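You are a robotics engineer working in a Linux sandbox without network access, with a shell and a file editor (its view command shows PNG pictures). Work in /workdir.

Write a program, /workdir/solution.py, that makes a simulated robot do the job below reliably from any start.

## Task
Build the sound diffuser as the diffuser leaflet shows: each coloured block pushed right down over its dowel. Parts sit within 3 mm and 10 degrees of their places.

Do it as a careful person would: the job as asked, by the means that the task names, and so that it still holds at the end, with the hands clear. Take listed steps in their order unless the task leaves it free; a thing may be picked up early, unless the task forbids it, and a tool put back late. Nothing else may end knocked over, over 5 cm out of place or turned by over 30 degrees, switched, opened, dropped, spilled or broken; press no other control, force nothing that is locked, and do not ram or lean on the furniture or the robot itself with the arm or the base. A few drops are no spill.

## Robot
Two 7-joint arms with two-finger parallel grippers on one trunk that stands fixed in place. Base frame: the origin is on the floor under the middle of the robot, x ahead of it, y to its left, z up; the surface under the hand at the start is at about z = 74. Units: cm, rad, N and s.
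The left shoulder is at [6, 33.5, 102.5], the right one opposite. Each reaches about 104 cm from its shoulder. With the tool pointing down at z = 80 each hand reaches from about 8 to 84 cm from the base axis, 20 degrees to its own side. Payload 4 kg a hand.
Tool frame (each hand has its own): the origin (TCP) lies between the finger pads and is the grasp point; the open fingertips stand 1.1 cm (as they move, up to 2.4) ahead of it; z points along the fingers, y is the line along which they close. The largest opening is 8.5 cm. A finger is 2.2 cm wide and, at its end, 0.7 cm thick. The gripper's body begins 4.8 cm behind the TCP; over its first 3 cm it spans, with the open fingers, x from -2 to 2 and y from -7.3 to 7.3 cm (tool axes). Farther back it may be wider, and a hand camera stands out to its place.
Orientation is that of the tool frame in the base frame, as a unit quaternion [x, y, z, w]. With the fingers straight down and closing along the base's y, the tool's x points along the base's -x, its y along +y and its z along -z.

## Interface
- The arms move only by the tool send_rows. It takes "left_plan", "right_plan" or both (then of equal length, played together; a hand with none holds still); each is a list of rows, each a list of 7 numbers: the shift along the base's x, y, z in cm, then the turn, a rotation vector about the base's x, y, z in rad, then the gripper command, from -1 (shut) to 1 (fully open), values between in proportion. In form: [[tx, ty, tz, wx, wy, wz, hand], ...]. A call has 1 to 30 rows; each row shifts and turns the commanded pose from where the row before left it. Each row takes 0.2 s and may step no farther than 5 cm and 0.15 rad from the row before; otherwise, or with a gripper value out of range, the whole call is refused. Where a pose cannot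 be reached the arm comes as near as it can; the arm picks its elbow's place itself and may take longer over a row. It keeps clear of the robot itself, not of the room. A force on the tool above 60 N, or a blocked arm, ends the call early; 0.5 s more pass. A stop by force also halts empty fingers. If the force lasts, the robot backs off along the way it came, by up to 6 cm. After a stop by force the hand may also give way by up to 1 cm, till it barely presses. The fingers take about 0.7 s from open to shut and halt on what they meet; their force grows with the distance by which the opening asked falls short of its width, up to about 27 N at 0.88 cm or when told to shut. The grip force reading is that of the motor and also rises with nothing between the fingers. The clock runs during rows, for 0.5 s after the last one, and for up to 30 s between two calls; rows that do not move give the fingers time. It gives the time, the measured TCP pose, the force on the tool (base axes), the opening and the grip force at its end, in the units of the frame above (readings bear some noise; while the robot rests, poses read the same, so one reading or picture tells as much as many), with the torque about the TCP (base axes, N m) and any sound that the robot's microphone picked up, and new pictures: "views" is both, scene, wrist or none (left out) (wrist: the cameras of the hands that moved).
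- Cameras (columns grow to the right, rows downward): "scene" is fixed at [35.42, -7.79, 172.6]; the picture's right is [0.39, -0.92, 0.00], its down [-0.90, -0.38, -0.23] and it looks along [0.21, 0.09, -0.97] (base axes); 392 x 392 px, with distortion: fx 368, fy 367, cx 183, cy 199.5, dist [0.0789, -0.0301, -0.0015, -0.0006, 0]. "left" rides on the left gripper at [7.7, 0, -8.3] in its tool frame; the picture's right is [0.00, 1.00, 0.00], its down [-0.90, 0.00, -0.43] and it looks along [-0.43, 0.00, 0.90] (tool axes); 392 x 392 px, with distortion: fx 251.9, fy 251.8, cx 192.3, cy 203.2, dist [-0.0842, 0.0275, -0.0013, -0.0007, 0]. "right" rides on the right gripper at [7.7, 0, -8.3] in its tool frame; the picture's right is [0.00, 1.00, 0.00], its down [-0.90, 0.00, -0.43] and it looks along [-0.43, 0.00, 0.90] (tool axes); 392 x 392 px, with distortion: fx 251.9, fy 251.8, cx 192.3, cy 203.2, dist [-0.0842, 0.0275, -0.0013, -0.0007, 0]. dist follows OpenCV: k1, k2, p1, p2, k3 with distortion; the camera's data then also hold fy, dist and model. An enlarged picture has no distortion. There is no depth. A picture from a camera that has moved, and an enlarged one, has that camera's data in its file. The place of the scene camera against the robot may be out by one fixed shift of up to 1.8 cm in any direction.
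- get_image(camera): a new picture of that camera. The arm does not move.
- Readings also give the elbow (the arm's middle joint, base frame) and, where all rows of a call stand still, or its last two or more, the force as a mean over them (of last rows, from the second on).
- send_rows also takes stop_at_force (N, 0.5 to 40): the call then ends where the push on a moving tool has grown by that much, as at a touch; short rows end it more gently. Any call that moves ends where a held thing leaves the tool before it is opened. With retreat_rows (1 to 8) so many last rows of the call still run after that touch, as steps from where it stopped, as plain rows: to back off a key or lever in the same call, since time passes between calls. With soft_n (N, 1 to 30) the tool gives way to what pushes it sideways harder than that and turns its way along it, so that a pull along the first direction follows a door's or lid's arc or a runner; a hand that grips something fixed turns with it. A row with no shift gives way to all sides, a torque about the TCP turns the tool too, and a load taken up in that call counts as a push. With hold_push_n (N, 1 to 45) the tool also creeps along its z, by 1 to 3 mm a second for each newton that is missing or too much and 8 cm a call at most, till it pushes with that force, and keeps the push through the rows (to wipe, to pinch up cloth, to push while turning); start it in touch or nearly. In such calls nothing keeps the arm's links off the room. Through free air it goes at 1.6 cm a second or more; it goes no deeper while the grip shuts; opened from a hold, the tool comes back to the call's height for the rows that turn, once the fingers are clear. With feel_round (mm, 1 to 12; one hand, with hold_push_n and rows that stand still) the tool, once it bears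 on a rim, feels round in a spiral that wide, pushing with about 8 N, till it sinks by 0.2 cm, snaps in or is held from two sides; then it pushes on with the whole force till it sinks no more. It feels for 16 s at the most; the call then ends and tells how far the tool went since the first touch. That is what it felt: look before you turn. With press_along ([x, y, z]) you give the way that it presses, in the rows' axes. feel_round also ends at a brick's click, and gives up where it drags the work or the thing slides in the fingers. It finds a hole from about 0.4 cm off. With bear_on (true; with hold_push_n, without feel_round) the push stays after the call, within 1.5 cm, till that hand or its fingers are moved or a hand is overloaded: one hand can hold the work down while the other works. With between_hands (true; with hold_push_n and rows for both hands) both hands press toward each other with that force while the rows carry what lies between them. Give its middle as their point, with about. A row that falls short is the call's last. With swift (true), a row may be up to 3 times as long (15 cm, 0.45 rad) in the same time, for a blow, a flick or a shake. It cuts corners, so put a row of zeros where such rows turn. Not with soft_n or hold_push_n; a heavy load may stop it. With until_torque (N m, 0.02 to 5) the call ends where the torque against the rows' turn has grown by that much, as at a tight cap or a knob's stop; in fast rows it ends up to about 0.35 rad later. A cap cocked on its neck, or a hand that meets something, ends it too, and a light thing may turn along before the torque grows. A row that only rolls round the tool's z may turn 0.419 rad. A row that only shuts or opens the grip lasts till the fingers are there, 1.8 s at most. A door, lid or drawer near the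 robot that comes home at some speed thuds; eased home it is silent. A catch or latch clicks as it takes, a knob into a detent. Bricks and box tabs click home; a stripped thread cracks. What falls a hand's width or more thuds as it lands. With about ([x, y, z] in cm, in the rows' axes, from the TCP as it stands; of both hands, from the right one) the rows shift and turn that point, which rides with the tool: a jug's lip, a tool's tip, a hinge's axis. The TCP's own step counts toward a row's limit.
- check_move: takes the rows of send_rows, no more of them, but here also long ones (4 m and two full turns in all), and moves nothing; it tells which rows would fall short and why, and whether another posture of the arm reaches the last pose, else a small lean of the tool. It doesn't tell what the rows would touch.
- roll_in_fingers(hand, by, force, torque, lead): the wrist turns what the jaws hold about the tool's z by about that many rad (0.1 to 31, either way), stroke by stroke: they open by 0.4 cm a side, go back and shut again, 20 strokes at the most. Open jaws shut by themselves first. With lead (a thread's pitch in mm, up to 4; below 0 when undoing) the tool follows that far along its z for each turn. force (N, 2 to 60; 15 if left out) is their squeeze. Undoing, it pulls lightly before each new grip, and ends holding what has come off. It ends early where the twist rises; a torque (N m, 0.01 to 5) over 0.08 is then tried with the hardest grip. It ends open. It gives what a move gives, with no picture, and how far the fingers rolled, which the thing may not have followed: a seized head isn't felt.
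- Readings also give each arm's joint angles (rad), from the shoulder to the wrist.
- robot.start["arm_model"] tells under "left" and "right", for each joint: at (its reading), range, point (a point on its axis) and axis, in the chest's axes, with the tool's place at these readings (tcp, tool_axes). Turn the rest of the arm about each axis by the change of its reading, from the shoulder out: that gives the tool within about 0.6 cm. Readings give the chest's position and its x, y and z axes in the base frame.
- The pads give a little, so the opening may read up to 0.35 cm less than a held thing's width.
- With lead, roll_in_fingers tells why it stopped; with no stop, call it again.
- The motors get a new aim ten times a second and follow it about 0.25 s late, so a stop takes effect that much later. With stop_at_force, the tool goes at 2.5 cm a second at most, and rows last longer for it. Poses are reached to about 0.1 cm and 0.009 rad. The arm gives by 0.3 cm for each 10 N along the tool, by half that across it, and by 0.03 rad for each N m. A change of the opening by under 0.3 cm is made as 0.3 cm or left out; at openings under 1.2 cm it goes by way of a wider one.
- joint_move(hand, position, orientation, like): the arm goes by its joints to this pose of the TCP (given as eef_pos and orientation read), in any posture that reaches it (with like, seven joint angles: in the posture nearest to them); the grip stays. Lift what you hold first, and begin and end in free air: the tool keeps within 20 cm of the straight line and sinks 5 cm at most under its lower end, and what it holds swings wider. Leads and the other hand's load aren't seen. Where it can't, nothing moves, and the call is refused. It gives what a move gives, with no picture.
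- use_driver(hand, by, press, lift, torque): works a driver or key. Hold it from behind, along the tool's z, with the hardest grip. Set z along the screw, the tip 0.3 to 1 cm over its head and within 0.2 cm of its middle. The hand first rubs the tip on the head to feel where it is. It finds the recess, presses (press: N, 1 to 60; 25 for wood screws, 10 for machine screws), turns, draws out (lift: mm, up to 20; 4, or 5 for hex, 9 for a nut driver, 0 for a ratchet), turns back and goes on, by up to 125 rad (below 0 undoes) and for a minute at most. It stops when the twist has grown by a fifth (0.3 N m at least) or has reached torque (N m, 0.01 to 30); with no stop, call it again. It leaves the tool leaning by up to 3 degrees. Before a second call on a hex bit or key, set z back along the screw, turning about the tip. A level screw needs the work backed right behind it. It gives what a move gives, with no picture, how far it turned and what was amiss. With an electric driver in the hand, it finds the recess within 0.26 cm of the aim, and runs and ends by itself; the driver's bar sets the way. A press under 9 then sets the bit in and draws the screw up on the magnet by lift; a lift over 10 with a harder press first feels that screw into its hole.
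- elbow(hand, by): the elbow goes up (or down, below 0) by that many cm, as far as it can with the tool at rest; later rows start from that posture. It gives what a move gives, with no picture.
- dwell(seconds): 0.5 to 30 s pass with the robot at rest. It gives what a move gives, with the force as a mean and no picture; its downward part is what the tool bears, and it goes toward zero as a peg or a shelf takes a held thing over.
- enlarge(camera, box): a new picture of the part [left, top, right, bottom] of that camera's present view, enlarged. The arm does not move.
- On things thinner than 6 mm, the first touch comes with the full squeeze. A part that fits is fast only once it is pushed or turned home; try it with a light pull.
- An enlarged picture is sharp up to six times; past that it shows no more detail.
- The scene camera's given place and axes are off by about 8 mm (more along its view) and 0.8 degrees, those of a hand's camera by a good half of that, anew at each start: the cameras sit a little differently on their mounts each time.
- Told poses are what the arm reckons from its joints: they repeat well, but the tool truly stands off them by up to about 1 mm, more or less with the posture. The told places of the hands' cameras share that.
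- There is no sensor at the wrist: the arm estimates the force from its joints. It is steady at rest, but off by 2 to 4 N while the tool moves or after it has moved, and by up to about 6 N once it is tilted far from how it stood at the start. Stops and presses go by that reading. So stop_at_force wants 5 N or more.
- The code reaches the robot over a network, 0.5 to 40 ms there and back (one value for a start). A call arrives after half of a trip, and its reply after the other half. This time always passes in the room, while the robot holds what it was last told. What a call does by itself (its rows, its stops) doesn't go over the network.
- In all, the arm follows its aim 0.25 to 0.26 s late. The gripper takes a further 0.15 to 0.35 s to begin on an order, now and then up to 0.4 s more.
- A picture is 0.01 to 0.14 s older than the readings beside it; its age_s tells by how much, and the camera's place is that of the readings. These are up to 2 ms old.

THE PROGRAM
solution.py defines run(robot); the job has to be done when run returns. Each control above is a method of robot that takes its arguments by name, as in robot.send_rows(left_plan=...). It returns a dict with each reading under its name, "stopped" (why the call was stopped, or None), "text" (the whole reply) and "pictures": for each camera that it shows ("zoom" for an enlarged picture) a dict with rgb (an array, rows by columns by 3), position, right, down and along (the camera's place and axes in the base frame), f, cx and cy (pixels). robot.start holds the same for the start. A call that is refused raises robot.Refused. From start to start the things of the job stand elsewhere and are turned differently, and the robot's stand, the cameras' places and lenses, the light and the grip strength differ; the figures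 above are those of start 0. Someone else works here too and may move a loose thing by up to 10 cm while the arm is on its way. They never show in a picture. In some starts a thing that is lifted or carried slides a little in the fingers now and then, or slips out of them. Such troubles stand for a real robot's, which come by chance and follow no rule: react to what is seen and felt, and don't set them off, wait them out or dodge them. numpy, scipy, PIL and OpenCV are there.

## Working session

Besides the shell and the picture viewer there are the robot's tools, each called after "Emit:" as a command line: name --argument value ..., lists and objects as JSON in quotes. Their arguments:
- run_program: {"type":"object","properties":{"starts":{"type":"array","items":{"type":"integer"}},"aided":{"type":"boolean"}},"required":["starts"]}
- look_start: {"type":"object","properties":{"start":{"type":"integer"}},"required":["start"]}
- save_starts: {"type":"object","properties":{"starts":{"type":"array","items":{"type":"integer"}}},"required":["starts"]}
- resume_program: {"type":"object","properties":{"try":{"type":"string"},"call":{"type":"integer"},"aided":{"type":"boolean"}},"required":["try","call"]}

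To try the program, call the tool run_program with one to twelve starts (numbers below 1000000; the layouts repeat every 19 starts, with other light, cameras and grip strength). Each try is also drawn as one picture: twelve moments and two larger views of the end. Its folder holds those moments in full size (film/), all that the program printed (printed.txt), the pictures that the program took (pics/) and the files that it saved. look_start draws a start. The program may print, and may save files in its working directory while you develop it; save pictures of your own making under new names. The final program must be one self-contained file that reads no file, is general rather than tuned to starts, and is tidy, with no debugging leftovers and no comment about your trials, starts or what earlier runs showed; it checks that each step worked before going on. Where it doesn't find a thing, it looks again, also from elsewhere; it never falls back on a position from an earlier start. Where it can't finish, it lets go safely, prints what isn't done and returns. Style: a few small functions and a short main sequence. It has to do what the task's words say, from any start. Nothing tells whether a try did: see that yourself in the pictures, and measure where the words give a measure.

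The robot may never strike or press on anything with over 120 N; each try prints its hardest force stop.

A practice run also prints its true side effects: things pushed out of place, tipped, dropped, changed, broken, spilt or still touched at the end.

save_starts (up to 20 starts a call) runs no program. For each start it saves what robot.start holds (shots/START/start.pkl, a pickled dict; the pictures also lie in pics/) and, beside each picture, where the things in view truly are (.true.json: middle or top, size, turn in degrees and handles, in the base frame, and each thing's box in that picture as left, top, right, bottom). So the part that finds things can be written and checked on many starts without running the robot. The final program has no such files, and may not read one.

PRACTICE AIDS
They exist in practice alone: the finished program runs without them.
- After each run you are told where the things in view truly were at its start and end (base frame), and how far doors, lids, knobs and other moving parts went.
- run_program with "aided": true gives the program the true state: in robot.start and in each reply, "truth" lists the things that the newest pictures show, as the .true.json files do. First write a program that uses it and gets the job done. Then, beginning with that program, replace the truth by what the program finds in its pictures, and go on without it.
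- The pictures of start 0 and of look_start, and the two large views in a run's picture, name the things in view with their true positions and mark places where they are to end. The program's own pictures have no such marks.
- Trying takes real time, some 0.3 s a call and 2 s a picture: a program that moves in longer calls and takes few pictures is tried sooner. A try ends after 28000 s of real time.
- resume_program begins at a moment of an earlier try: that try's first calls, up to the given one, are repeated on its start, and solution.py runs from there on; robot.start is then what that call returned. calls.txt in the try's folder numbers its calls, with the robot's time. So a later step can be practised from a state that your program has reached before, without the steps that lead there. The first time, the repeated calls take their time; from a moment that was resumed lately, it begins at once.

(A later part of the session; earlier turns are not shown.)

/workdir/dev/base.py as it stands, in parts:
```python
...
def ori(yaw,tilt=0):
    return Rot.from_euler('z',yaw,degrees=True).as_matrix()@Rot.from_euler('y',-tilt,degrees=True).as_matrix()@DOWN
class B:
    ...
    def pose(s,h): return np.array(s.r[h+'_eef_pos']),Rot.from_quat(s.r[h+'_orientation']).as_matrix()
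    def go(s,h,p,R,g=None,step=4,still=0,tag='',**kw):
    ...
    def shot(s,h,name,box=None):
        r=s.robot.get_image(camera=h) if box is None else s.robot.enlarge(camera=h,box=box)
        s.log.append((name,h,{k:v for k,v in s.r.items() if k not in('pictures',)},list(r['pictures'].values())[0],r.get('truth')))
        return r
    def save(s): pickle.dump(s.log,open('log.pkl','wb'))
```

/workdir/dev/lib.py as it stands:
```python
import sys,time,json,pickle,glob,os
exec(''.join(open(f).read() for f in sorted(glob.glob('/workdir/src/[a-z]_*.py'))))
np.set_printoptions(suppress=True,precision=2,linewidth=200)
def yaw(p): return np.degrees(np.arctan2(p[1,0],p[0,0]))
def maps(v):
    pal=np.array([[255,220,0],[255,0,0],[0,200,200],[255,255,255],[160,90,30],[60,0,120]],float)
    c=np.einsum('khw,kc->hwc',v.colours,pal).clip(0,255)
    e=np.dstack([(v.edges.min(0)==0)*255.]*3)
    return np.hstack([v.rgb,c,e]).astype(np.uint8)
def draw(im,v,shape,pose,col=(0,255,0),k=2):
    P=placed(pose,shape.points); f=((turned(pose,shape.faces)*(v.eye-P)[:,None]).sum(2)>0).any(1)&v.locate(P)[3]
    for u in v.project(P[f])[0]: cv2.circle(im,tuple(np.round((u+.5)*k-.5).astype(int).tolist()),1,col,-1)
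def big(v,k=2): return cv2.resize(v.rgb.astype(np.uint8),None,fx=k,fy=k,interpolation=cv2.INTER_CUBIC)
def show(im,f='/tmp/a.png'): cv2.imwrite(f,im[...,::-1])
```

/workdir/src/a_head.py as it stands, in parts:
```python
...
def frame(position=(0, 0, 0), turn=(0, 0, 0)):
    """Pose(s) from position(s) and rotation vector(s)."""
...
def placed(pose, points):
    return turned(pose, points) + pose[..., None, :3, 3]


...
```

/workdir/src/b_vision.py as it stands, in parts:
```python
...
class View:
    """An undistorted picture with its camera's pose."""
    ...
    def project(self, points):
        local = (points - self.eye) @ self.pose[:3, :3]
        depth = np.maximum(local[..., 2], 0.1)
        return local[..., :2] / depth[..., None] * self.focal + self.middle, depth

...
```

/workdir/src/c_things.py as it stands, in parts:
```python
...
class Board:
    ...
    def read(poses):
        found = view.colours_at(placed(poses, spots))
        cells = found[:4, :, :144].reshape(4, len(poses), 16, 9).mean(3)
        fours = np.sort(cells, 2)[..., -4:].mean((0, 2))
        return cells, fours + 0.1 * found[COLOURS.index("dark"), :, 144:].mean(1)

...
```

View /tmp/a.png

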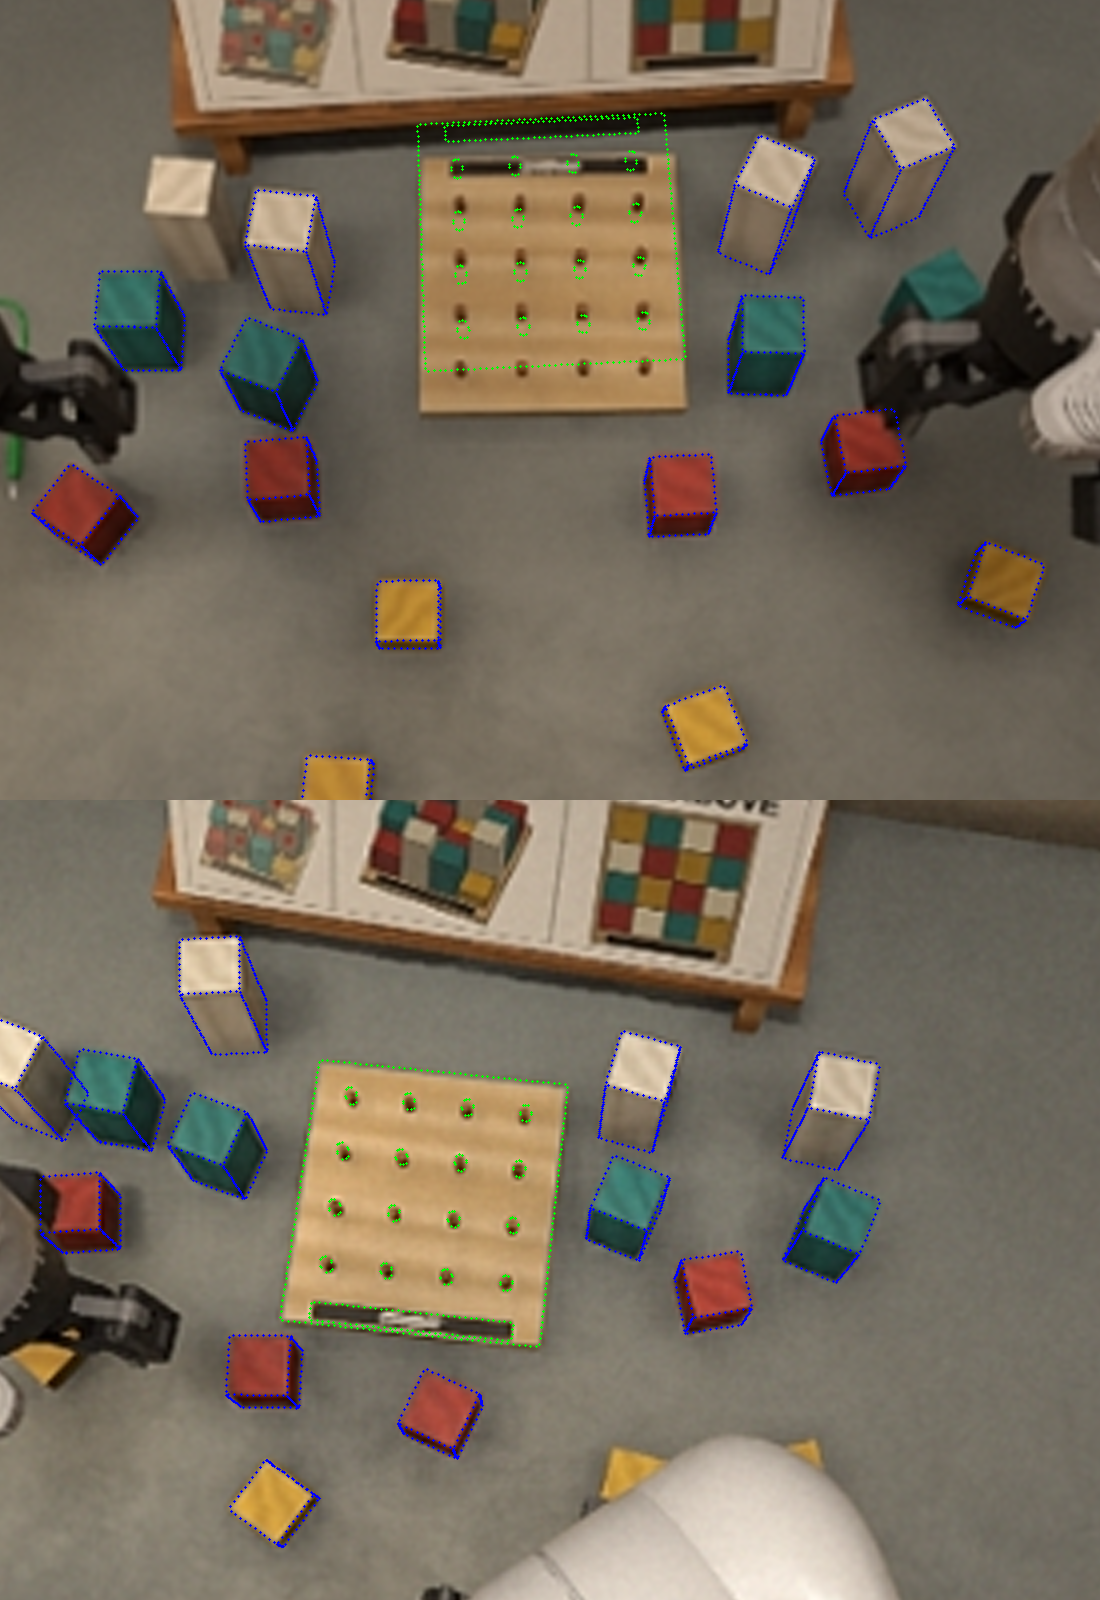

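```bash
cd /workdir && cat dev/base.py > solution.py; cat >> solution.py <<'EOF'
def run(robot):
    b=B(robot); go=b.go; h='right'
    go('left',[36,42,103],ori(30))
    def zoom(name,P):
        pic=robot.start['pictures']['scene']
        q=np.array(P)-pic['position']; u=pic['f']*(q@pic['right'])/(q@pic['along'])+pic['cx']; v=pic['f']*(q@pic['down'])/(q@pic['along'])+pic['cy']
        b.shot('scene',name,[int(u-70),int(v-70),int(u+70),int(v+70)])
    go(h,[38,-10,105],ori(-90,-30),g=.27)
    go(h,[38,-2,105],ori(-90,-90),still=2); zoom('top',[38,-10,105])
    R=Rot.from_euler('y',-90,degrees=True).as_matrix()
    for sg in (R,R.T):
        print(robot.check_move(right_plan=[[0,0,0,*Rot.from_matrix(sg).as_rotvec(),.27]])['text'])
    go(h,[38,-2,105],R@ori(-90,-90),still=2); zoom('side',[38,-10,105]); print(b.r['text'])
    print(robot.check_move(right_plan=[[0,0,1,0,0,0,.27]]))
    b.save()
EOF
```

```text
(no output)
```

Emit:
run_program --starts '[0]'

```text
start 0: the program ran to its end; ended at 12 s after 9 calls; force stops 0; side effects: none; picture: runs/006_start0/film.png
truly, at the start (base frame, cm): diffuser backboard middle [68.8, -2.7, 75.3], turned -95.0 degrees; yellow block middle [38.4, 12.5, 75.2], turned 23.0 degrees; yellow block middle [44.0, 4.3, 75.2], turned -120.0 degrees; yellow block middle [46.6, -12.0, 75.2], turned -88.0 degrees; yellow block middle [50.0, -33.5, 75.2], turned 76.0 degrees; red block middle [67.0, 19.4, 76.5], turned -98.0 degrees; red block middle [51.3, 2.3, 76.5], turned -17.0 degrees; red block middle [59.2, -17.5, 76.5], turned -84.0 degrees; red block middle [47.4, -24.2, 76.5], turned -83.0 degrees; teal block middle [66.7, 26.0, 77.7], turned -118.0 degrees; teal block middle [66.0, 11.2,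 77.7], turned -88.0 degrees; teal block middle [67.3, -17.6, 77.7], turned -102.0 degrees; teal block middle [61.4, -30.4, 77.7], turned -87.0 degrees; white block middle [76.6, 25.9, 79.0], turned -96.0 degrees; white block middle [75.1, 10.9, 79.0], turned 2.0 degrees; white block middle [75.9, -17.5, 79.0], turned -99.0 degrees
truly, at the end (base frame, cm): diffuser backboard middle [68.8, -2.7, 75.3], turned -95.0 degrees; yellow block middle [38.4, 12.5, 75.2], turned 23.0 degrees; yellow block middle [44.0, 4.3, 75.2], turned -120.0 degrees; yellow block middle [46.6, -12.0, 75.2], turned -88.0 degrees; yellow block middle [50.0, -33.5, 75.2], turned 76.0 degrees; red block middle [67.0, 19.4, 76.5], turned -98.0 degrees; red block middle [51.3, 2.3, 76.5], turned -17.0 degrees; red block middle [59.2, -17.5, 76.5], turned -84.0 degrees; red block middle [47.4, -24.2, 76.5], turned -83.0 degrees; teal block middle [66.7, 26.0, 77.7], turned -118.0 degrees; teal block middle [66.0, 11.2, 77.7], turned -88.0 degrees; teal block middle [67.3, -17.6, 77.7], turned -102.0 degrees; teal block middle [61.4, -30.4, 77.7], turned -87.0 degrees; white block middle [76.6, 25.9, 79.0], turned -96.0 degrees; white block middle [75.1, 10.9, 79.0], turned 2.0 degrees; white block middle [75.9, -17.5, 79.0], turned -99.0 degrees
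 left t 2.3 at [ 35.9   42.03 103.02] err [-0.1   0.03  0.02] [ 0.003 -0.003  0.   ]  [0.5, 0.9, -0.3] 8.5 0.0 
 right t 5.4 at [ 38.04  -9.96 104.94] err [ 0.04  0.04 -0.06] [-0.001  0.001  0.   ]  [3.5, -1.6, 0.3] 5.42 0.1 
 right t 8.1 at [ 38.07  -1.97 104.92] err [ 0.07  0.03 -0.08] [ 0.    -0.    -0.004]  [1.9, 1.5, 0.3] 5.42 0.1 
every row is in reach
every row is in reach
 right t 11.6 at [ 38.07  -1.99 104.93] err [ 0.07  0.01 -0.07] [ 0.001 -0.003  0.   ]  [3.3, 1.4, 0.0] 5.42 0.0 
time_s: 11.6
left_eef_pos: [35.93, 41.99, 103.01]
left_orientation: [-0.258, 0.966, 0.001, 0.001]
left_force: [0.6, -0.3, 0.4]
left_mean force: [0.6, -0.25, 0.43]
left_ft_torque: [0.13, -0.03, 0.04]
left_opening: 8.5
left_grasp_force: 0.1
left_joint angles: [-0.78, 0.059, -0.511, 1.862, 0.033, 1.225, 2.878]
left_elbow: [7.1, 35.01, 144.51]
right_eef_pos: [38.07, -1.99, 104.93]
right_orientation: [-0.001, 0.707, 0.708, 0.001]
right_force: [3.3, 1.4, 0.0]
right_mean force: [3.3, 1.37, -0.08]
right_ft_torque: [-0.25, 0.24, 0.73]
right_opening: 5.42
right_grasp_force: 0.0
right_joint angles: [-0.801, 1.59, -1.634, 2.253, 0.44, 0.131, 2.676]
right_elbow: [34.39, -64.1, 102.31]
right joints allow a turn about the tool's z of: [6.283, -1.222]
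chest position: [-0.0, -0.01, 102.48]
chest axes: [[1.0, 0.0, 0.0], [0.0, 1.0, 0.0], [0.0, 0.0, 1.0]]
{'stopped': None, 'text': 'every row is in reach', 'every row is in reach': '', 'pictures': {}}
```

```bash
cd /workdir && d=$(ls -d runs/* | tail -1); grep -v -e '^left_' -e '^chest' $d/printed.txt | cut -c1-300; python3 - <<EOF
exec(open('/workdir/dev/lib.py').read())
l=pickle.load(open('$d/log.pkl','rb')); ims=[]
for name,h,r,pic,_ in l:
    v=View(pic,np.array([.05,-.13,4.6])); v.pose[:3,3]+=[.75,.3,0]
    T=frame(r['right_eef_pos'],Rotation.from_quat(r['right_orientation']).as_rotvec())
    im=(255*(big(v)/255.)**.55).astype(np.uint8)
    ax=1 if name=='top' else 0
    for a in range(-12,13,2):
        for z in range(-20,5,2):
            p=np.zeros(3); p[ax]=a; p[2]=z; u=v.project(placed(T,p[None]))[0][0]
            cv2.circle(im,tuple(np.round((u+.5)*2-.5).astype(int).tolist()),2,(255,0,0) if a==0 or z==0 else (0,255,0),-1)
    ims.append(im)
show(np.hstack(ims))
EOF
```

```text
 left t 2.3 at [ 35.9   42.03 103.02] err [-0.1   0.03  0.02] [ 0.003 -0.003  0.   ]  [0.5, 0.9, -0.3] 8.5 0.0 
 right t 5.4 at [ 38.04  -9.96 104.94] err [ 0.04  0.04 -0.06] [-0.001  0.001  0.   ]  [3.5, -1.6, 0.3] 5.42 0.1 
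 right t 8.1 at [ 38.07  -1.97 104.92] err [ 0.07  0.03 -0.08] [ 0.    -0.    -0.004]  [1.9, 1.5, 0.3] 5.42 0.1 
every row is in reach
every row is in reach
 right t 11.6 at [ 38.07  -1.99 104.93] err [ 0.07  0.01 -0.07] [ 0.001 -0.003  0.   ]  [3.3, 1.4, 0.0] 5.42 0.0 
time_s: 11.6
right_eef_pos: [38.07, -1.99, 104.93]
right_orientation: [-0.001, 0.707, 0.708, 0.001]
right_force: [3.3, 1.4, 0.0]
right_mean force: [3.3, 1.37, -0.08]
right_ft_torque: [-0.25, 0.24, 0.73]
right_opening: 5.42
right_grasp_force: 0.0
right_joint angles: [-0.801, 1.59, -1.634, 2.253, 0.44, 0.131, 2.676]
right_elbow: [34.39, -64.1, 102.31]
right joints allow a turn about the tool's z of: [6.283, -1.222]
{'stopped': None, 'text': 'every row is in reach', 'every row is in reach': '', 'pictures': {}}
```

View /tmp/a.png

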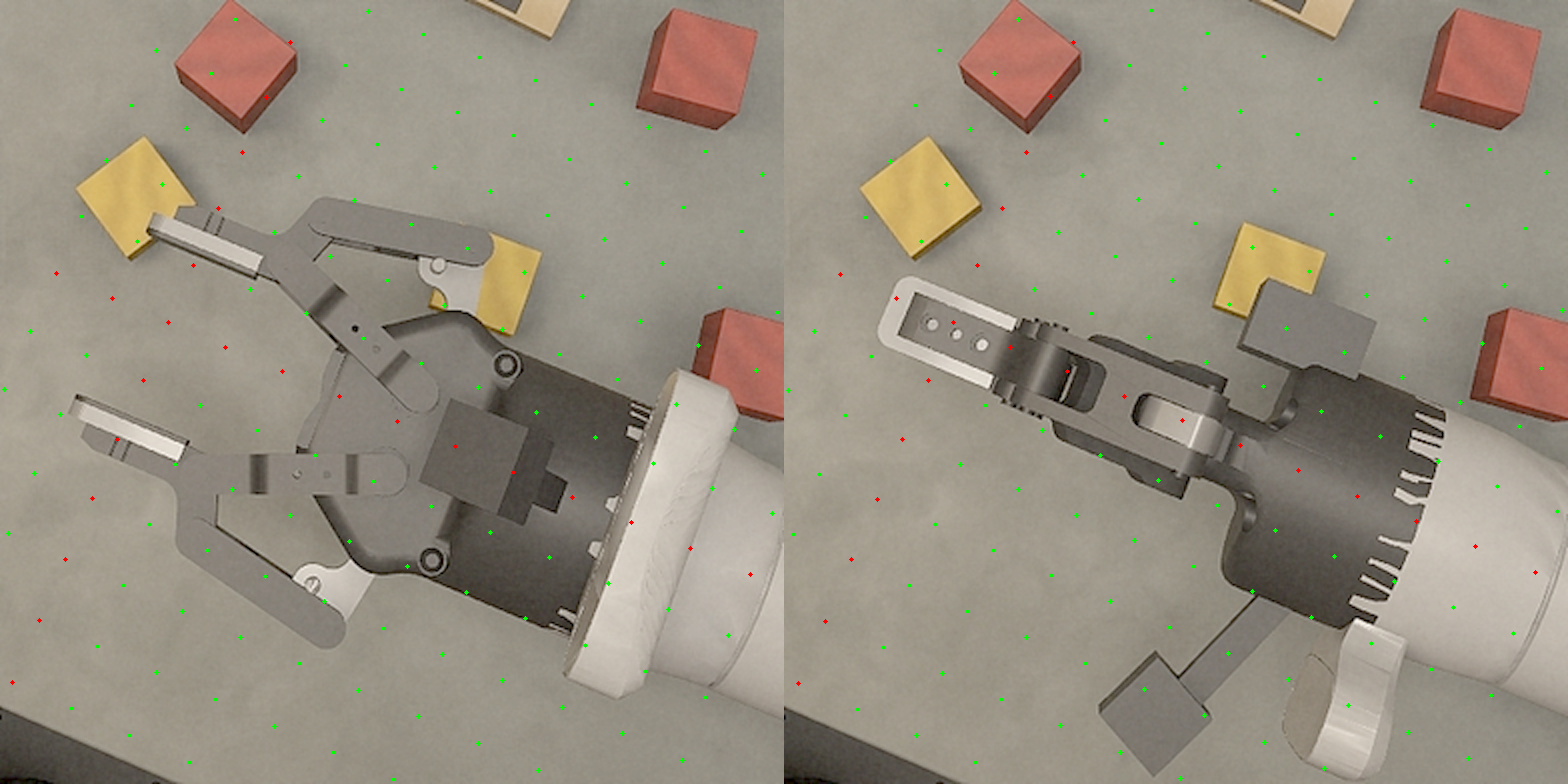

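```bash
cd /workdir; ls; ls src dev; cat src/a_head.py src/b_vision.py
```

```text
dev
mont.py
pics
runs
shots
solution.py
src
start0
dev:
base.py
col.py
geo.py
lib.py
t1.py

src:
a_head.py
b_vision.py
c_things.py
"""Build the sound diffuser that the leaflet shows.

The scene camera reads the leaflet's plan and finds the parts. Each hand camera is calibrated
on the backboard and then guides its hand. The blocks go on in the leaflet's order, lowest first.
Units are cm, rad and N; poses are 4 x 4 matrices in the base frame.
"""
import copy
import itertools
from collections import namedtuple

import cv2
import numpy as np
from scipy.optimize import least_squares, linear_sum_assignment
from scipy.spatial.transform import Rotation

TABLE = 74.0
SIDE = 4.0                                                         # of a block's square
HEIGHT = {"yellow": 2.5, "red": 5.0, "teal": 7.5, "white": 10.0}   # in the leaflet's order
BOARD = np.array([18.0, 19.4, 1.2])     # its frame: on the top face, y away from FRONT
STRIP = np.array([14.05, 1.3, 0.0])     # the dark FRONT label
STRIP_Y, GRID_Y, PITCH = -8.82, 0.7, 4.175
DOWEL_RADIUS, DOWEL_HEIGHT = 0.4, 1.4
CELLS = list(itertools.product(range(4), repeat=2))    # (column from the left, row from FRONT)
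PLAN_PITCH, PLAN_Z, LEAFLET_LEAN = 2.27, 88.4, np.radians(62)      # the FROM ABOVE drawing
COLOURS = [*HEIGHT, "wood", "dark"]

UP = np.array([0.0, 0.0, 1.0])
RANDOM = np.random.default_rng(0)


class Trouble(Exception):
    """A step did not work; the message says what was seen or felt."""


# ---------------------------------------------------------------- geometry

Box = namedtuple("Box", "pose size")


def frame(position=(0, 0, 0), turn=(0, 0, 0)):
    """Pose(s) from position(s) and rotation vector(s)."""
    position, turn = np.broadcast_arrays(np.asarray(position, float), np.asarray(turn, float))
    pose = np.zeros(position.shape[:-1] + (4, 4))
    pose[..., :3, :3] = Rotation.from_rotvec(turn.reshape(-1, 3).copy()).as_matrix().reshape(pose[..., :3, :3].shape)
    pose[..., :3, 3], pose[..., 3, 3] = position, 1
    return pose


def grid(*axes):
    return np.stack(np.meshgrid(*axes, indexing="ij"), -1).reshape(-1, len(axes))


def level_frames(xs, ys, z, yaws):
    spots = grid(xs, ys, [z], yaws)
    return frame(spots[:, :3], spots[:, 3:] * UP)


def turned(pose, vectors):
    return vectors @ np.swapaxes(pose[..., :3, :3], -1, -2)


def placed(pose, points):
    return turned(pose, points) + pose[..., None, :3, 3]


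def nudged(pose, step, axes=np.eye(3)):
    """The pose shifted by step[:3] and turned about its origin by step[3:], along the given axes."""
    moved = frame(turn=step[..., 3:] @ axes.T) @ pose
    moved[..., :3, 3] = pose[..., :3, 3] + step[..., :3] @ axes.T
    return moved


def raised(pose, by):
    return frame(by * UP) @ pose


def step_between(a, b):
    return np.r_[b[:3, 3] - a[:3, 3], Rotation.from_matrix(b[:3, :3] @ a[:3, :3].T).as_rotvec()]


def distance(a, b):
    return np.linalg.norm(a[..., :3, 3] - b[..., :3, 3], axis=-1)


def span(low, high):
    return Box(frame(np.add(low, high) / 2), np.abs(np.subtract(high, low)))


def carried(pose, boxes):
    return [Box(pose @ box.pose, box.size) for box in boxes]


def corners(box):
    return placed(box.pose, grid(*[(-0.5, 0.5)] * 3) * box.size)


def gap(movers, obstacles):
    """The least room between two sets of boxes, by separating axes; below 0 they overlap."""
    if not obstacles:
        return np.inf
    a, b = np.array([m.pose for m in movers])[:, None], np.array([o.pose for o in obstacles])[None]
    half_a = np.array([m.size for m in movers])[:, None, None] / 2
    half_b = np.array([o.size for o in obstacles])[None, :, None] / 2
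    ua, ub = np.broadcast_arrays(a[..., :3, :3].swapaxes(-1, -2), b[..., :3, :3].swapaxes(-1, -2))
    across = np.cross(ua[..., None, :], ub[..., None, :, :]).reshape(*ua.shape[:2], 9, 3)
    axes = np.concatenate([ua, ub, across], 2)
    length = np.linalg.norm(axes, axis=-1)
    apart = np.abs(axes @ (a - b)[..., :3, 3:])[..., 0]
    apart -= (np.abs(axes @ a[..., :3, :3]) * half_a + np.abs(axes @ b[..., :3, :3]) * half_b).sum(-1)
    return np.where(length > 0.05, apart / np.maximum(length, 0.05), -np.inf).max(-1).min()


def first_hit(eye, rays, boxes):
    """How many ray lengths from the eye each ray first meets a box."""
    nearest = np.full(rays.shape[:-1], np.inf)
    for box in boxes:
        start = (eye - box.pose[:3, 3]) @ box.pose[:3, :3]
        slope = 1 / (rays @ box.pose[:3, :3] + 1e-12)
        a, b = (-box.size / 2 - start) * slope, (box.size / 2 - start) * slope
        enter, leave = np.minimum(a, b).max(-1), np.maximum(a, b).min(-1)
        nearest = np.where((enter < leave) & (enter > 0), np.minimum(nearest, enter), nearest)
    return nearest


# ---------------------------------------------------------------- pictures

def log_colours(rgb):
    """log(R/G), log(B/G) and log(G) of each pixel."""
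    logs = np.log(cv2.blur(rgb.astype(np.float32), (3, 3)) + 2)
    return np.dstack([logs[..., 0] - logs[..., 1], logs[..., 2] - logs[..., 1], logs[..., 1]])


def table_tint(rgb):
    """The colour that the grey table has in this camera."""
    logs = log_colours(rgb)
    return np.median(logs[(logs[..., 2] > 4) & (np.abs(logs[..., :2]) < 0.3).all(2)], 0)


def colour_maps(rgb, tint):
    """For each of COLOURS, how well each pixel suits it (0 to 1)."""
    red, blue, light = np.moveaxis(log_colours(rgb) - tint, 2, 0)
    warmth = red - blue + 0.18 * light      # shade is warmer than light

    def within(value, low, high, soft):
        return np.clip(np.minimum(value - low, high - value) / soft + 0.5, 0, 1)

    return np.float32([
        within(red, 0.1, 0.48, 0.1) * within(blue, -9, -0.55, 0.2),
        within(red, 0.6, 9, 0.2) * within(blue, -0.6, 9, 0.1),
        within(red, -9, -0.4, 0.2) * within(blue, -0.3, 9, 0.1),
        np.maximum(within(red - blue, 0.07, 9, 0.08), within(light, 0.3, 9, 0.1))
        * within(warmth, 0, 0.36, 0.1) * within(red, -0.05, 9, 0.08) * within(light, -1.5, 9, 0.2),
        within(warmth, 0.33, 9, 0.1) * within(red, 0.08, 0.42, 0.06) * within(blue, -0.65, 0, 0.1) * within(light, -1.3, 9, 0.2),
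        within(red, -0.15, 0.3, 0.1) * within(blue, -0.4, 0.2, 0.1) * within(light, -9, -0.4, 0.2)])


def edge_maps(rgb, bins=8):
    """For each direction, each pixel's distance from the nearest edge that runs that way."""
    smooth = cv2.GaussianBlur(rgb, (0, 0), 0.9)
    gain = 1000 / (cv2.blur(smooth.mean(2), (5, 5))[..., None] + 80)
    du, dv = (cv2.Sobel(smooth, cv2.CV_32F, *order, scale=1 / 8) * gain for order in ((1, 0), (0, 1)))
    edges = cv2.Canny(du.astype(np.int16), dv.astype(np.int16), 15, 22, L2gradient=True) > 0
    way = (np.arctan2(2 * (du * dv).sum(2), (du * du - dv * dv).sum(2)) + np.pi) / (2 * np.pi) * bins
    return np.array([cv2.distanceTransform(np.uint8(~edges | (np.abs((way - k + bins / 2) % bins - bins / 2) > 1)),
                                           cv2.DIST_L2, 3) for k in range(bins)])


class View:
    """An undistorted picture with its camera's pose."""

    def __init__(self, picture, tint, mount=np.eye(4)):
        self.focal = np.array([picture["f"], picture.get("fy", picture["f"])])
        self.middle = np.array([picture["cx"], picture["cy"]])
        self.size = np.array(picture["rgb"].shape[1::-1])
        lens = np.array([[self.focal[0], 0, self.middle[0]], [0, self.focal[1], self.middle[1]], [0, 0, 1]])
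        warp = cv2.initUndistortRectifyMap(lens, np.array(picture.get("dist", [0] * 5), float), None, lens,
                                           tuple(self.size.tolist()), cv2.CV_32F)
        self.rgb = cv2.remap(np.float32(picture["rgb"]), *warp, cv2.INTER_CUBIC, borderMode=cv2.BORDER_REPLICATE).clip(0, 255)
        self.colours, self.edges = colour_maps(self.rgb, tint), edge_maps(self.rgb)
        axes = Rotation.from_matrix(np.c_[picture["right"], picture["down"], picture["along"]])
        self.pose = frame(picture["position"], axes.as_rotvec()) @ mount
        self.eye = self.pose[:3, 3]
        self.depth = np.full(self.size[::-1], np.inf)

    def project(self, points):
        local = (points - self.eye) @ self.pose[:3, :3]
        depth = np.maximum(local[..., 2], 0.1)
        return local[..., :2] / depth[..., None] * self.focal + self.middle, depth

    def rays(self, pixels):
        flat = (pixels - self.middle) / self.focal
        return turned(self.pose, np.concatenate([flat, np.ones_like(flat[..., :1])], -1))

    def hidden_by(self, boxes):
        """The same view, in which whatever lies behind these boxes counts as unseen."""
        other = copy.copy(self)
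        coarse = self.size // 3
        pixels = (grid(np.arange(coarse[1]), np.arange(coarse[0]))[:, ::-1] + 0.5) * self.size / coarse - 0.5
        depth = np.float32(first_hit(self.eye, self.rays(pixels), boxes)).reshape(coarse[::-1])
        depth = cv2.resize(depth, tuple(self.size.tolist()), interpolation=cv2.INTER_NEAREST)
        other.depth = np.minimum(self.depth, cv2.erode(depth, np.ones((5, 5))))
        return other

    def locate(self, points):
        """Row, column and depth of each point, and whether the picture shows it."""
        pixels, depth = self.project(points)
        inside = np.clip(pixels, 2, self.size - 3)
        column, row = np.moveaxis(np.rint(inside).astype(int), -1, 0)
        return row, column, depth, (inside == pixels).all(-1) & (depth < self.depth[row, column] + 0.3)

    def colours_at(self, points):
        row, column, _, shown = self.locate(points)
        return self.colours[:, row, column] * shown

    def frame_round(self, points):
        """The square part of the picture that holds these points, for enlarging."""
        pixels = self.project(points)[0]
        half = min(max(np.ptp(pixels, axis=0).max() * 0.55, 33), self.size.min() / 2)
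        middle = np.clip((pixels.min(0) + pixels.max(0)) / 2, half, self.size - half)
        return [int(value) for value in (*(middle - half), *(middle + half))]


# ---------------------------------------------------------------- matching shapes to pictures

# Points on a thing's edges, with the edge's direction, the normals of its two faces and its index
# in COLOURS; then spots on its faces, with their normal and their index in COLOURS.
Shape = namedtuple("Shape", "points ways faces rims spots normals colours")
Match = namedtuple("Match", "pose score seen")


def joined(shapes):
    return Shape(*(np.concatenate(field) for field in zip(*shapes)))


def box_shape(box, colour, spacing):
    points, ways, faces, spots, normals = [], [], [], [], []
    half, unit = box.size / 2, np.eye(3)
    for i, j, k in ((0, 1, 2), (1, 2, 0), (2, 0, 1)):
        count = int(np.ceil(box.size[i] / spacing))
        for a, b in itertools.product((-1, 1), repeat=2):
            for along in (np.arange(count) * 2 + 1 - count) / max(count, 1):
                points.append((along * unit[i] + a * unit[j] + b * unit[k]) * half)
                ways.append(unit[i])
                faces.append([a * unit[j], b * unit[k]])
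            for side in (-1, 1) if half[j] * half[k] else ():
                spots.append((side * unit[i] + 0.55 * (a * unit[j] + b * unit[k])) * half)
                normals.append(side * unit[i])
    points, ways, faces, spots, normals = map(np.array, (points, ways, faces, spots, normals))
    index = COLOURS.index(colour)
    return Shape(placed(box.pose, points), turned(box.pose, ways), turned(box.pose, faces), np.full(len(points), index),
                 placed(box.pose, spots), turned(box.pose, normals), np.full(len(spots), index))


def score_poses(view, shape, poses, slack):
    """For each pose: how well the picture bears it out (0 to 1) and what share of its outline is in view.

    Edges may be off by slack (cm), and by a pixel in any case.
    """
    scores, shares = [], []
    for batch in np.array_split(poses, 1 + len(poses) * len(shape.points) // 150000):
        eye = placed(np.linalg.inv(batch), view.eye[None])
        facing = np.einsum("nfk,pnk->pnf", shape.faces, eye - shape.points) > 0
        points = placed(batch, shape.points)
        row, column, depth, shown = view.locate(points)
        shown &= facing.any(2)
        way = view.project(points + 0.05 * turned(batch, shape.ways))[0] - view.project(points)[0]
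        bins = np.rint(np.arctan2(way[..., 1], way[..., 0]) / np.pi * len(view.edges)).astype(int) % len(view.edges)
        found = np.exp(-0.5 * (view.edges[bins, row, column] / (1.5 + slack * view.focal[0] / depth)) ** 2)
        margin = (slack + 3 * depth / view.focal[0])[..., None]
        row, column, _, _ = view.locate(points + margin * turned(batch, shape.faces.sum(1)))
        found *= np.where(facing.all(2), 1, 1 - 0.6 * view.colours[shape.rims, row, column])
        weight = shown * (np.linalg.norm(way, axis=-1) * depth / (0.05 * view.focal[0])).clip(0, 1)
        weight *= np.where(facing.all(2), 0.5, 1)
        outline = (found * weight).sum(1) / (weight.sum(1) + 0.5)
        shares.append(shown.sum(1) / np.maximum(facing.any(2).sum(1), 1))

        sight = eye - shape.spots
        row, column, _, shown = view.locate(placed(batch, shape.spots))
        weight = shown * ((shape.normals * sight).sum(2) / np.linalg.norm(sight, axis=2)).clip(0, 1)
        colour = (view.colours[shape.colours, row, column] * weight).sum(1) / (weight.sum(1) + 0.01)
        scores.append(outline * (0.2 + 0.8 * colour))
    return np.concatenate(scores), np.concatenate(shares)


def search(view, shape, seeds, spread, count=1, axes=np.eye(3), slack=0.6):
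    """The best poses near the seeds, at least 3 cm apart; spread is how far off a seed may be."""
    def merit(poses, slack):
        score, seen = score_poses(view, shape, poses, slack)
        return score * np.minimum(1, seen + 0.4)

    merits, best = merit(seeds, slack), []
    while len(best) < count and merits.max() > 0.15:
        best.append(seeds[merits.argmax()])
        merits[distance(seeds, best[-1]) < 3] = 0
    best = np.array(best or [seeds[0]])
    for scale in (1, 0.7, 0.4, 0.25, 0.12):
        steps = RANDOM.normal(size=(len(best), 100, 6)) * spread * scale
        steps[:, 0] = 0
        trials = nudged(best[:, None], steps, axes)
        merits = merit(trials.reshape(-1, 4, 4), slack * scale * 0.6).reshape(len(best), -1)
        best = trials[np.arange(len(best)), merits.argmax(1)]
    return best


def nearest_edges(view, pixels, across, reach):
    """How far each pixel is from the best edge across it, and that edge's weight."""
    offsets = np.arange(-reach - 1, reach + 1.01, 0.5)
    along = across[:, ::-1] * [1, -1]
    lines = np.float32(pixels[:, None] + offsets[:, None] * across[:, None])
    profile = sum(cv2.remap(view.rgb, lines + np.float32(side * along[:, None]), None, cv2.INTER_CUBIC)
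                  for side in (-1, 0, 1)) / 3
    slope = np.linalg.norm(profile[:, 2:] - profile[:, :-2], axis=2) / (profile.mean((1, 2))[:, None] + 40)
    peaks = (slope[:, 1:-1] >= slope[:, :-2]) & (slope[:, 1:-1] > slope[:, 2:])
    merit = peaks * np.sqrt(slope[:, 1:-1]) * np.exp(-(offsets[2:-2] / reach) ** 2)
    index = merit.argmax(1)
    before, peak, after = (slope[np.arange(len(index)), index + k] for k in range(3))
    offset = offsets[index + 2] + 0.25 * (before - after) / np.minimum(before - 2 * peak + after, -1e-6)
    return offset.clip(-reach, reach), peaks.any(1) * (peak / 0.05 - 0.3).clip(0, 1)


def refine(view, shape, start, leeway, axes=np.eye(3), reach=3):
    """Fit a pose to the picture's edges to a fraction of a pixel, staying about within leeway of start."""
    step = np.zeros(6)
    for width in (reach, reach, 2.5, 2, 1.5, 1.5):
        pose = nudged(start, step, axes)
        points = placed(pose, shape.points)
        facing = ((turned(pose, shape.faces) * (view.eye - points)[:, None]).sum(2) > 0).any(1)
        use = facing & view.locate(points)[3]
        if use.sum() < 6:
            break
        pixels = view.project(points[use])[0]
        way = view.project(points[use] + 0.05 * turned(pose, shape.ways[use]))[0] - pixels
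        across = way[:, ::-1] * [1, -1] / np.linalg.norm(way, axis=1, keepdims=True)
        offset, weight = nearest_edges(view, pixels, across, width)
        moved = placed(nudged(start, step + 1e-4 * np.eye(6), axes), shape.points[use])
        slopes = ((view.project(moved)[0] - pixels) * across).sum(2).T / 1e-4
        change = np.zeros(6)
        for _ in range(4):
            trust = weight / (1 + ((offset - slopes @ change) / (0.3 * width)) ** 2) ** 2
            change = np.linalg.solve(slopes.T * trust @ slopes + np.diag(leeway ** -2.0),
                                     slopes.T * trust @ offset - step / leeway ** 2)
        step += change
    pose = nudged(start, step, axes)
    score, seen = score_poses(view, shape, pose[None], 0.03)
    return Match(pose, score[0], seen[0])
```

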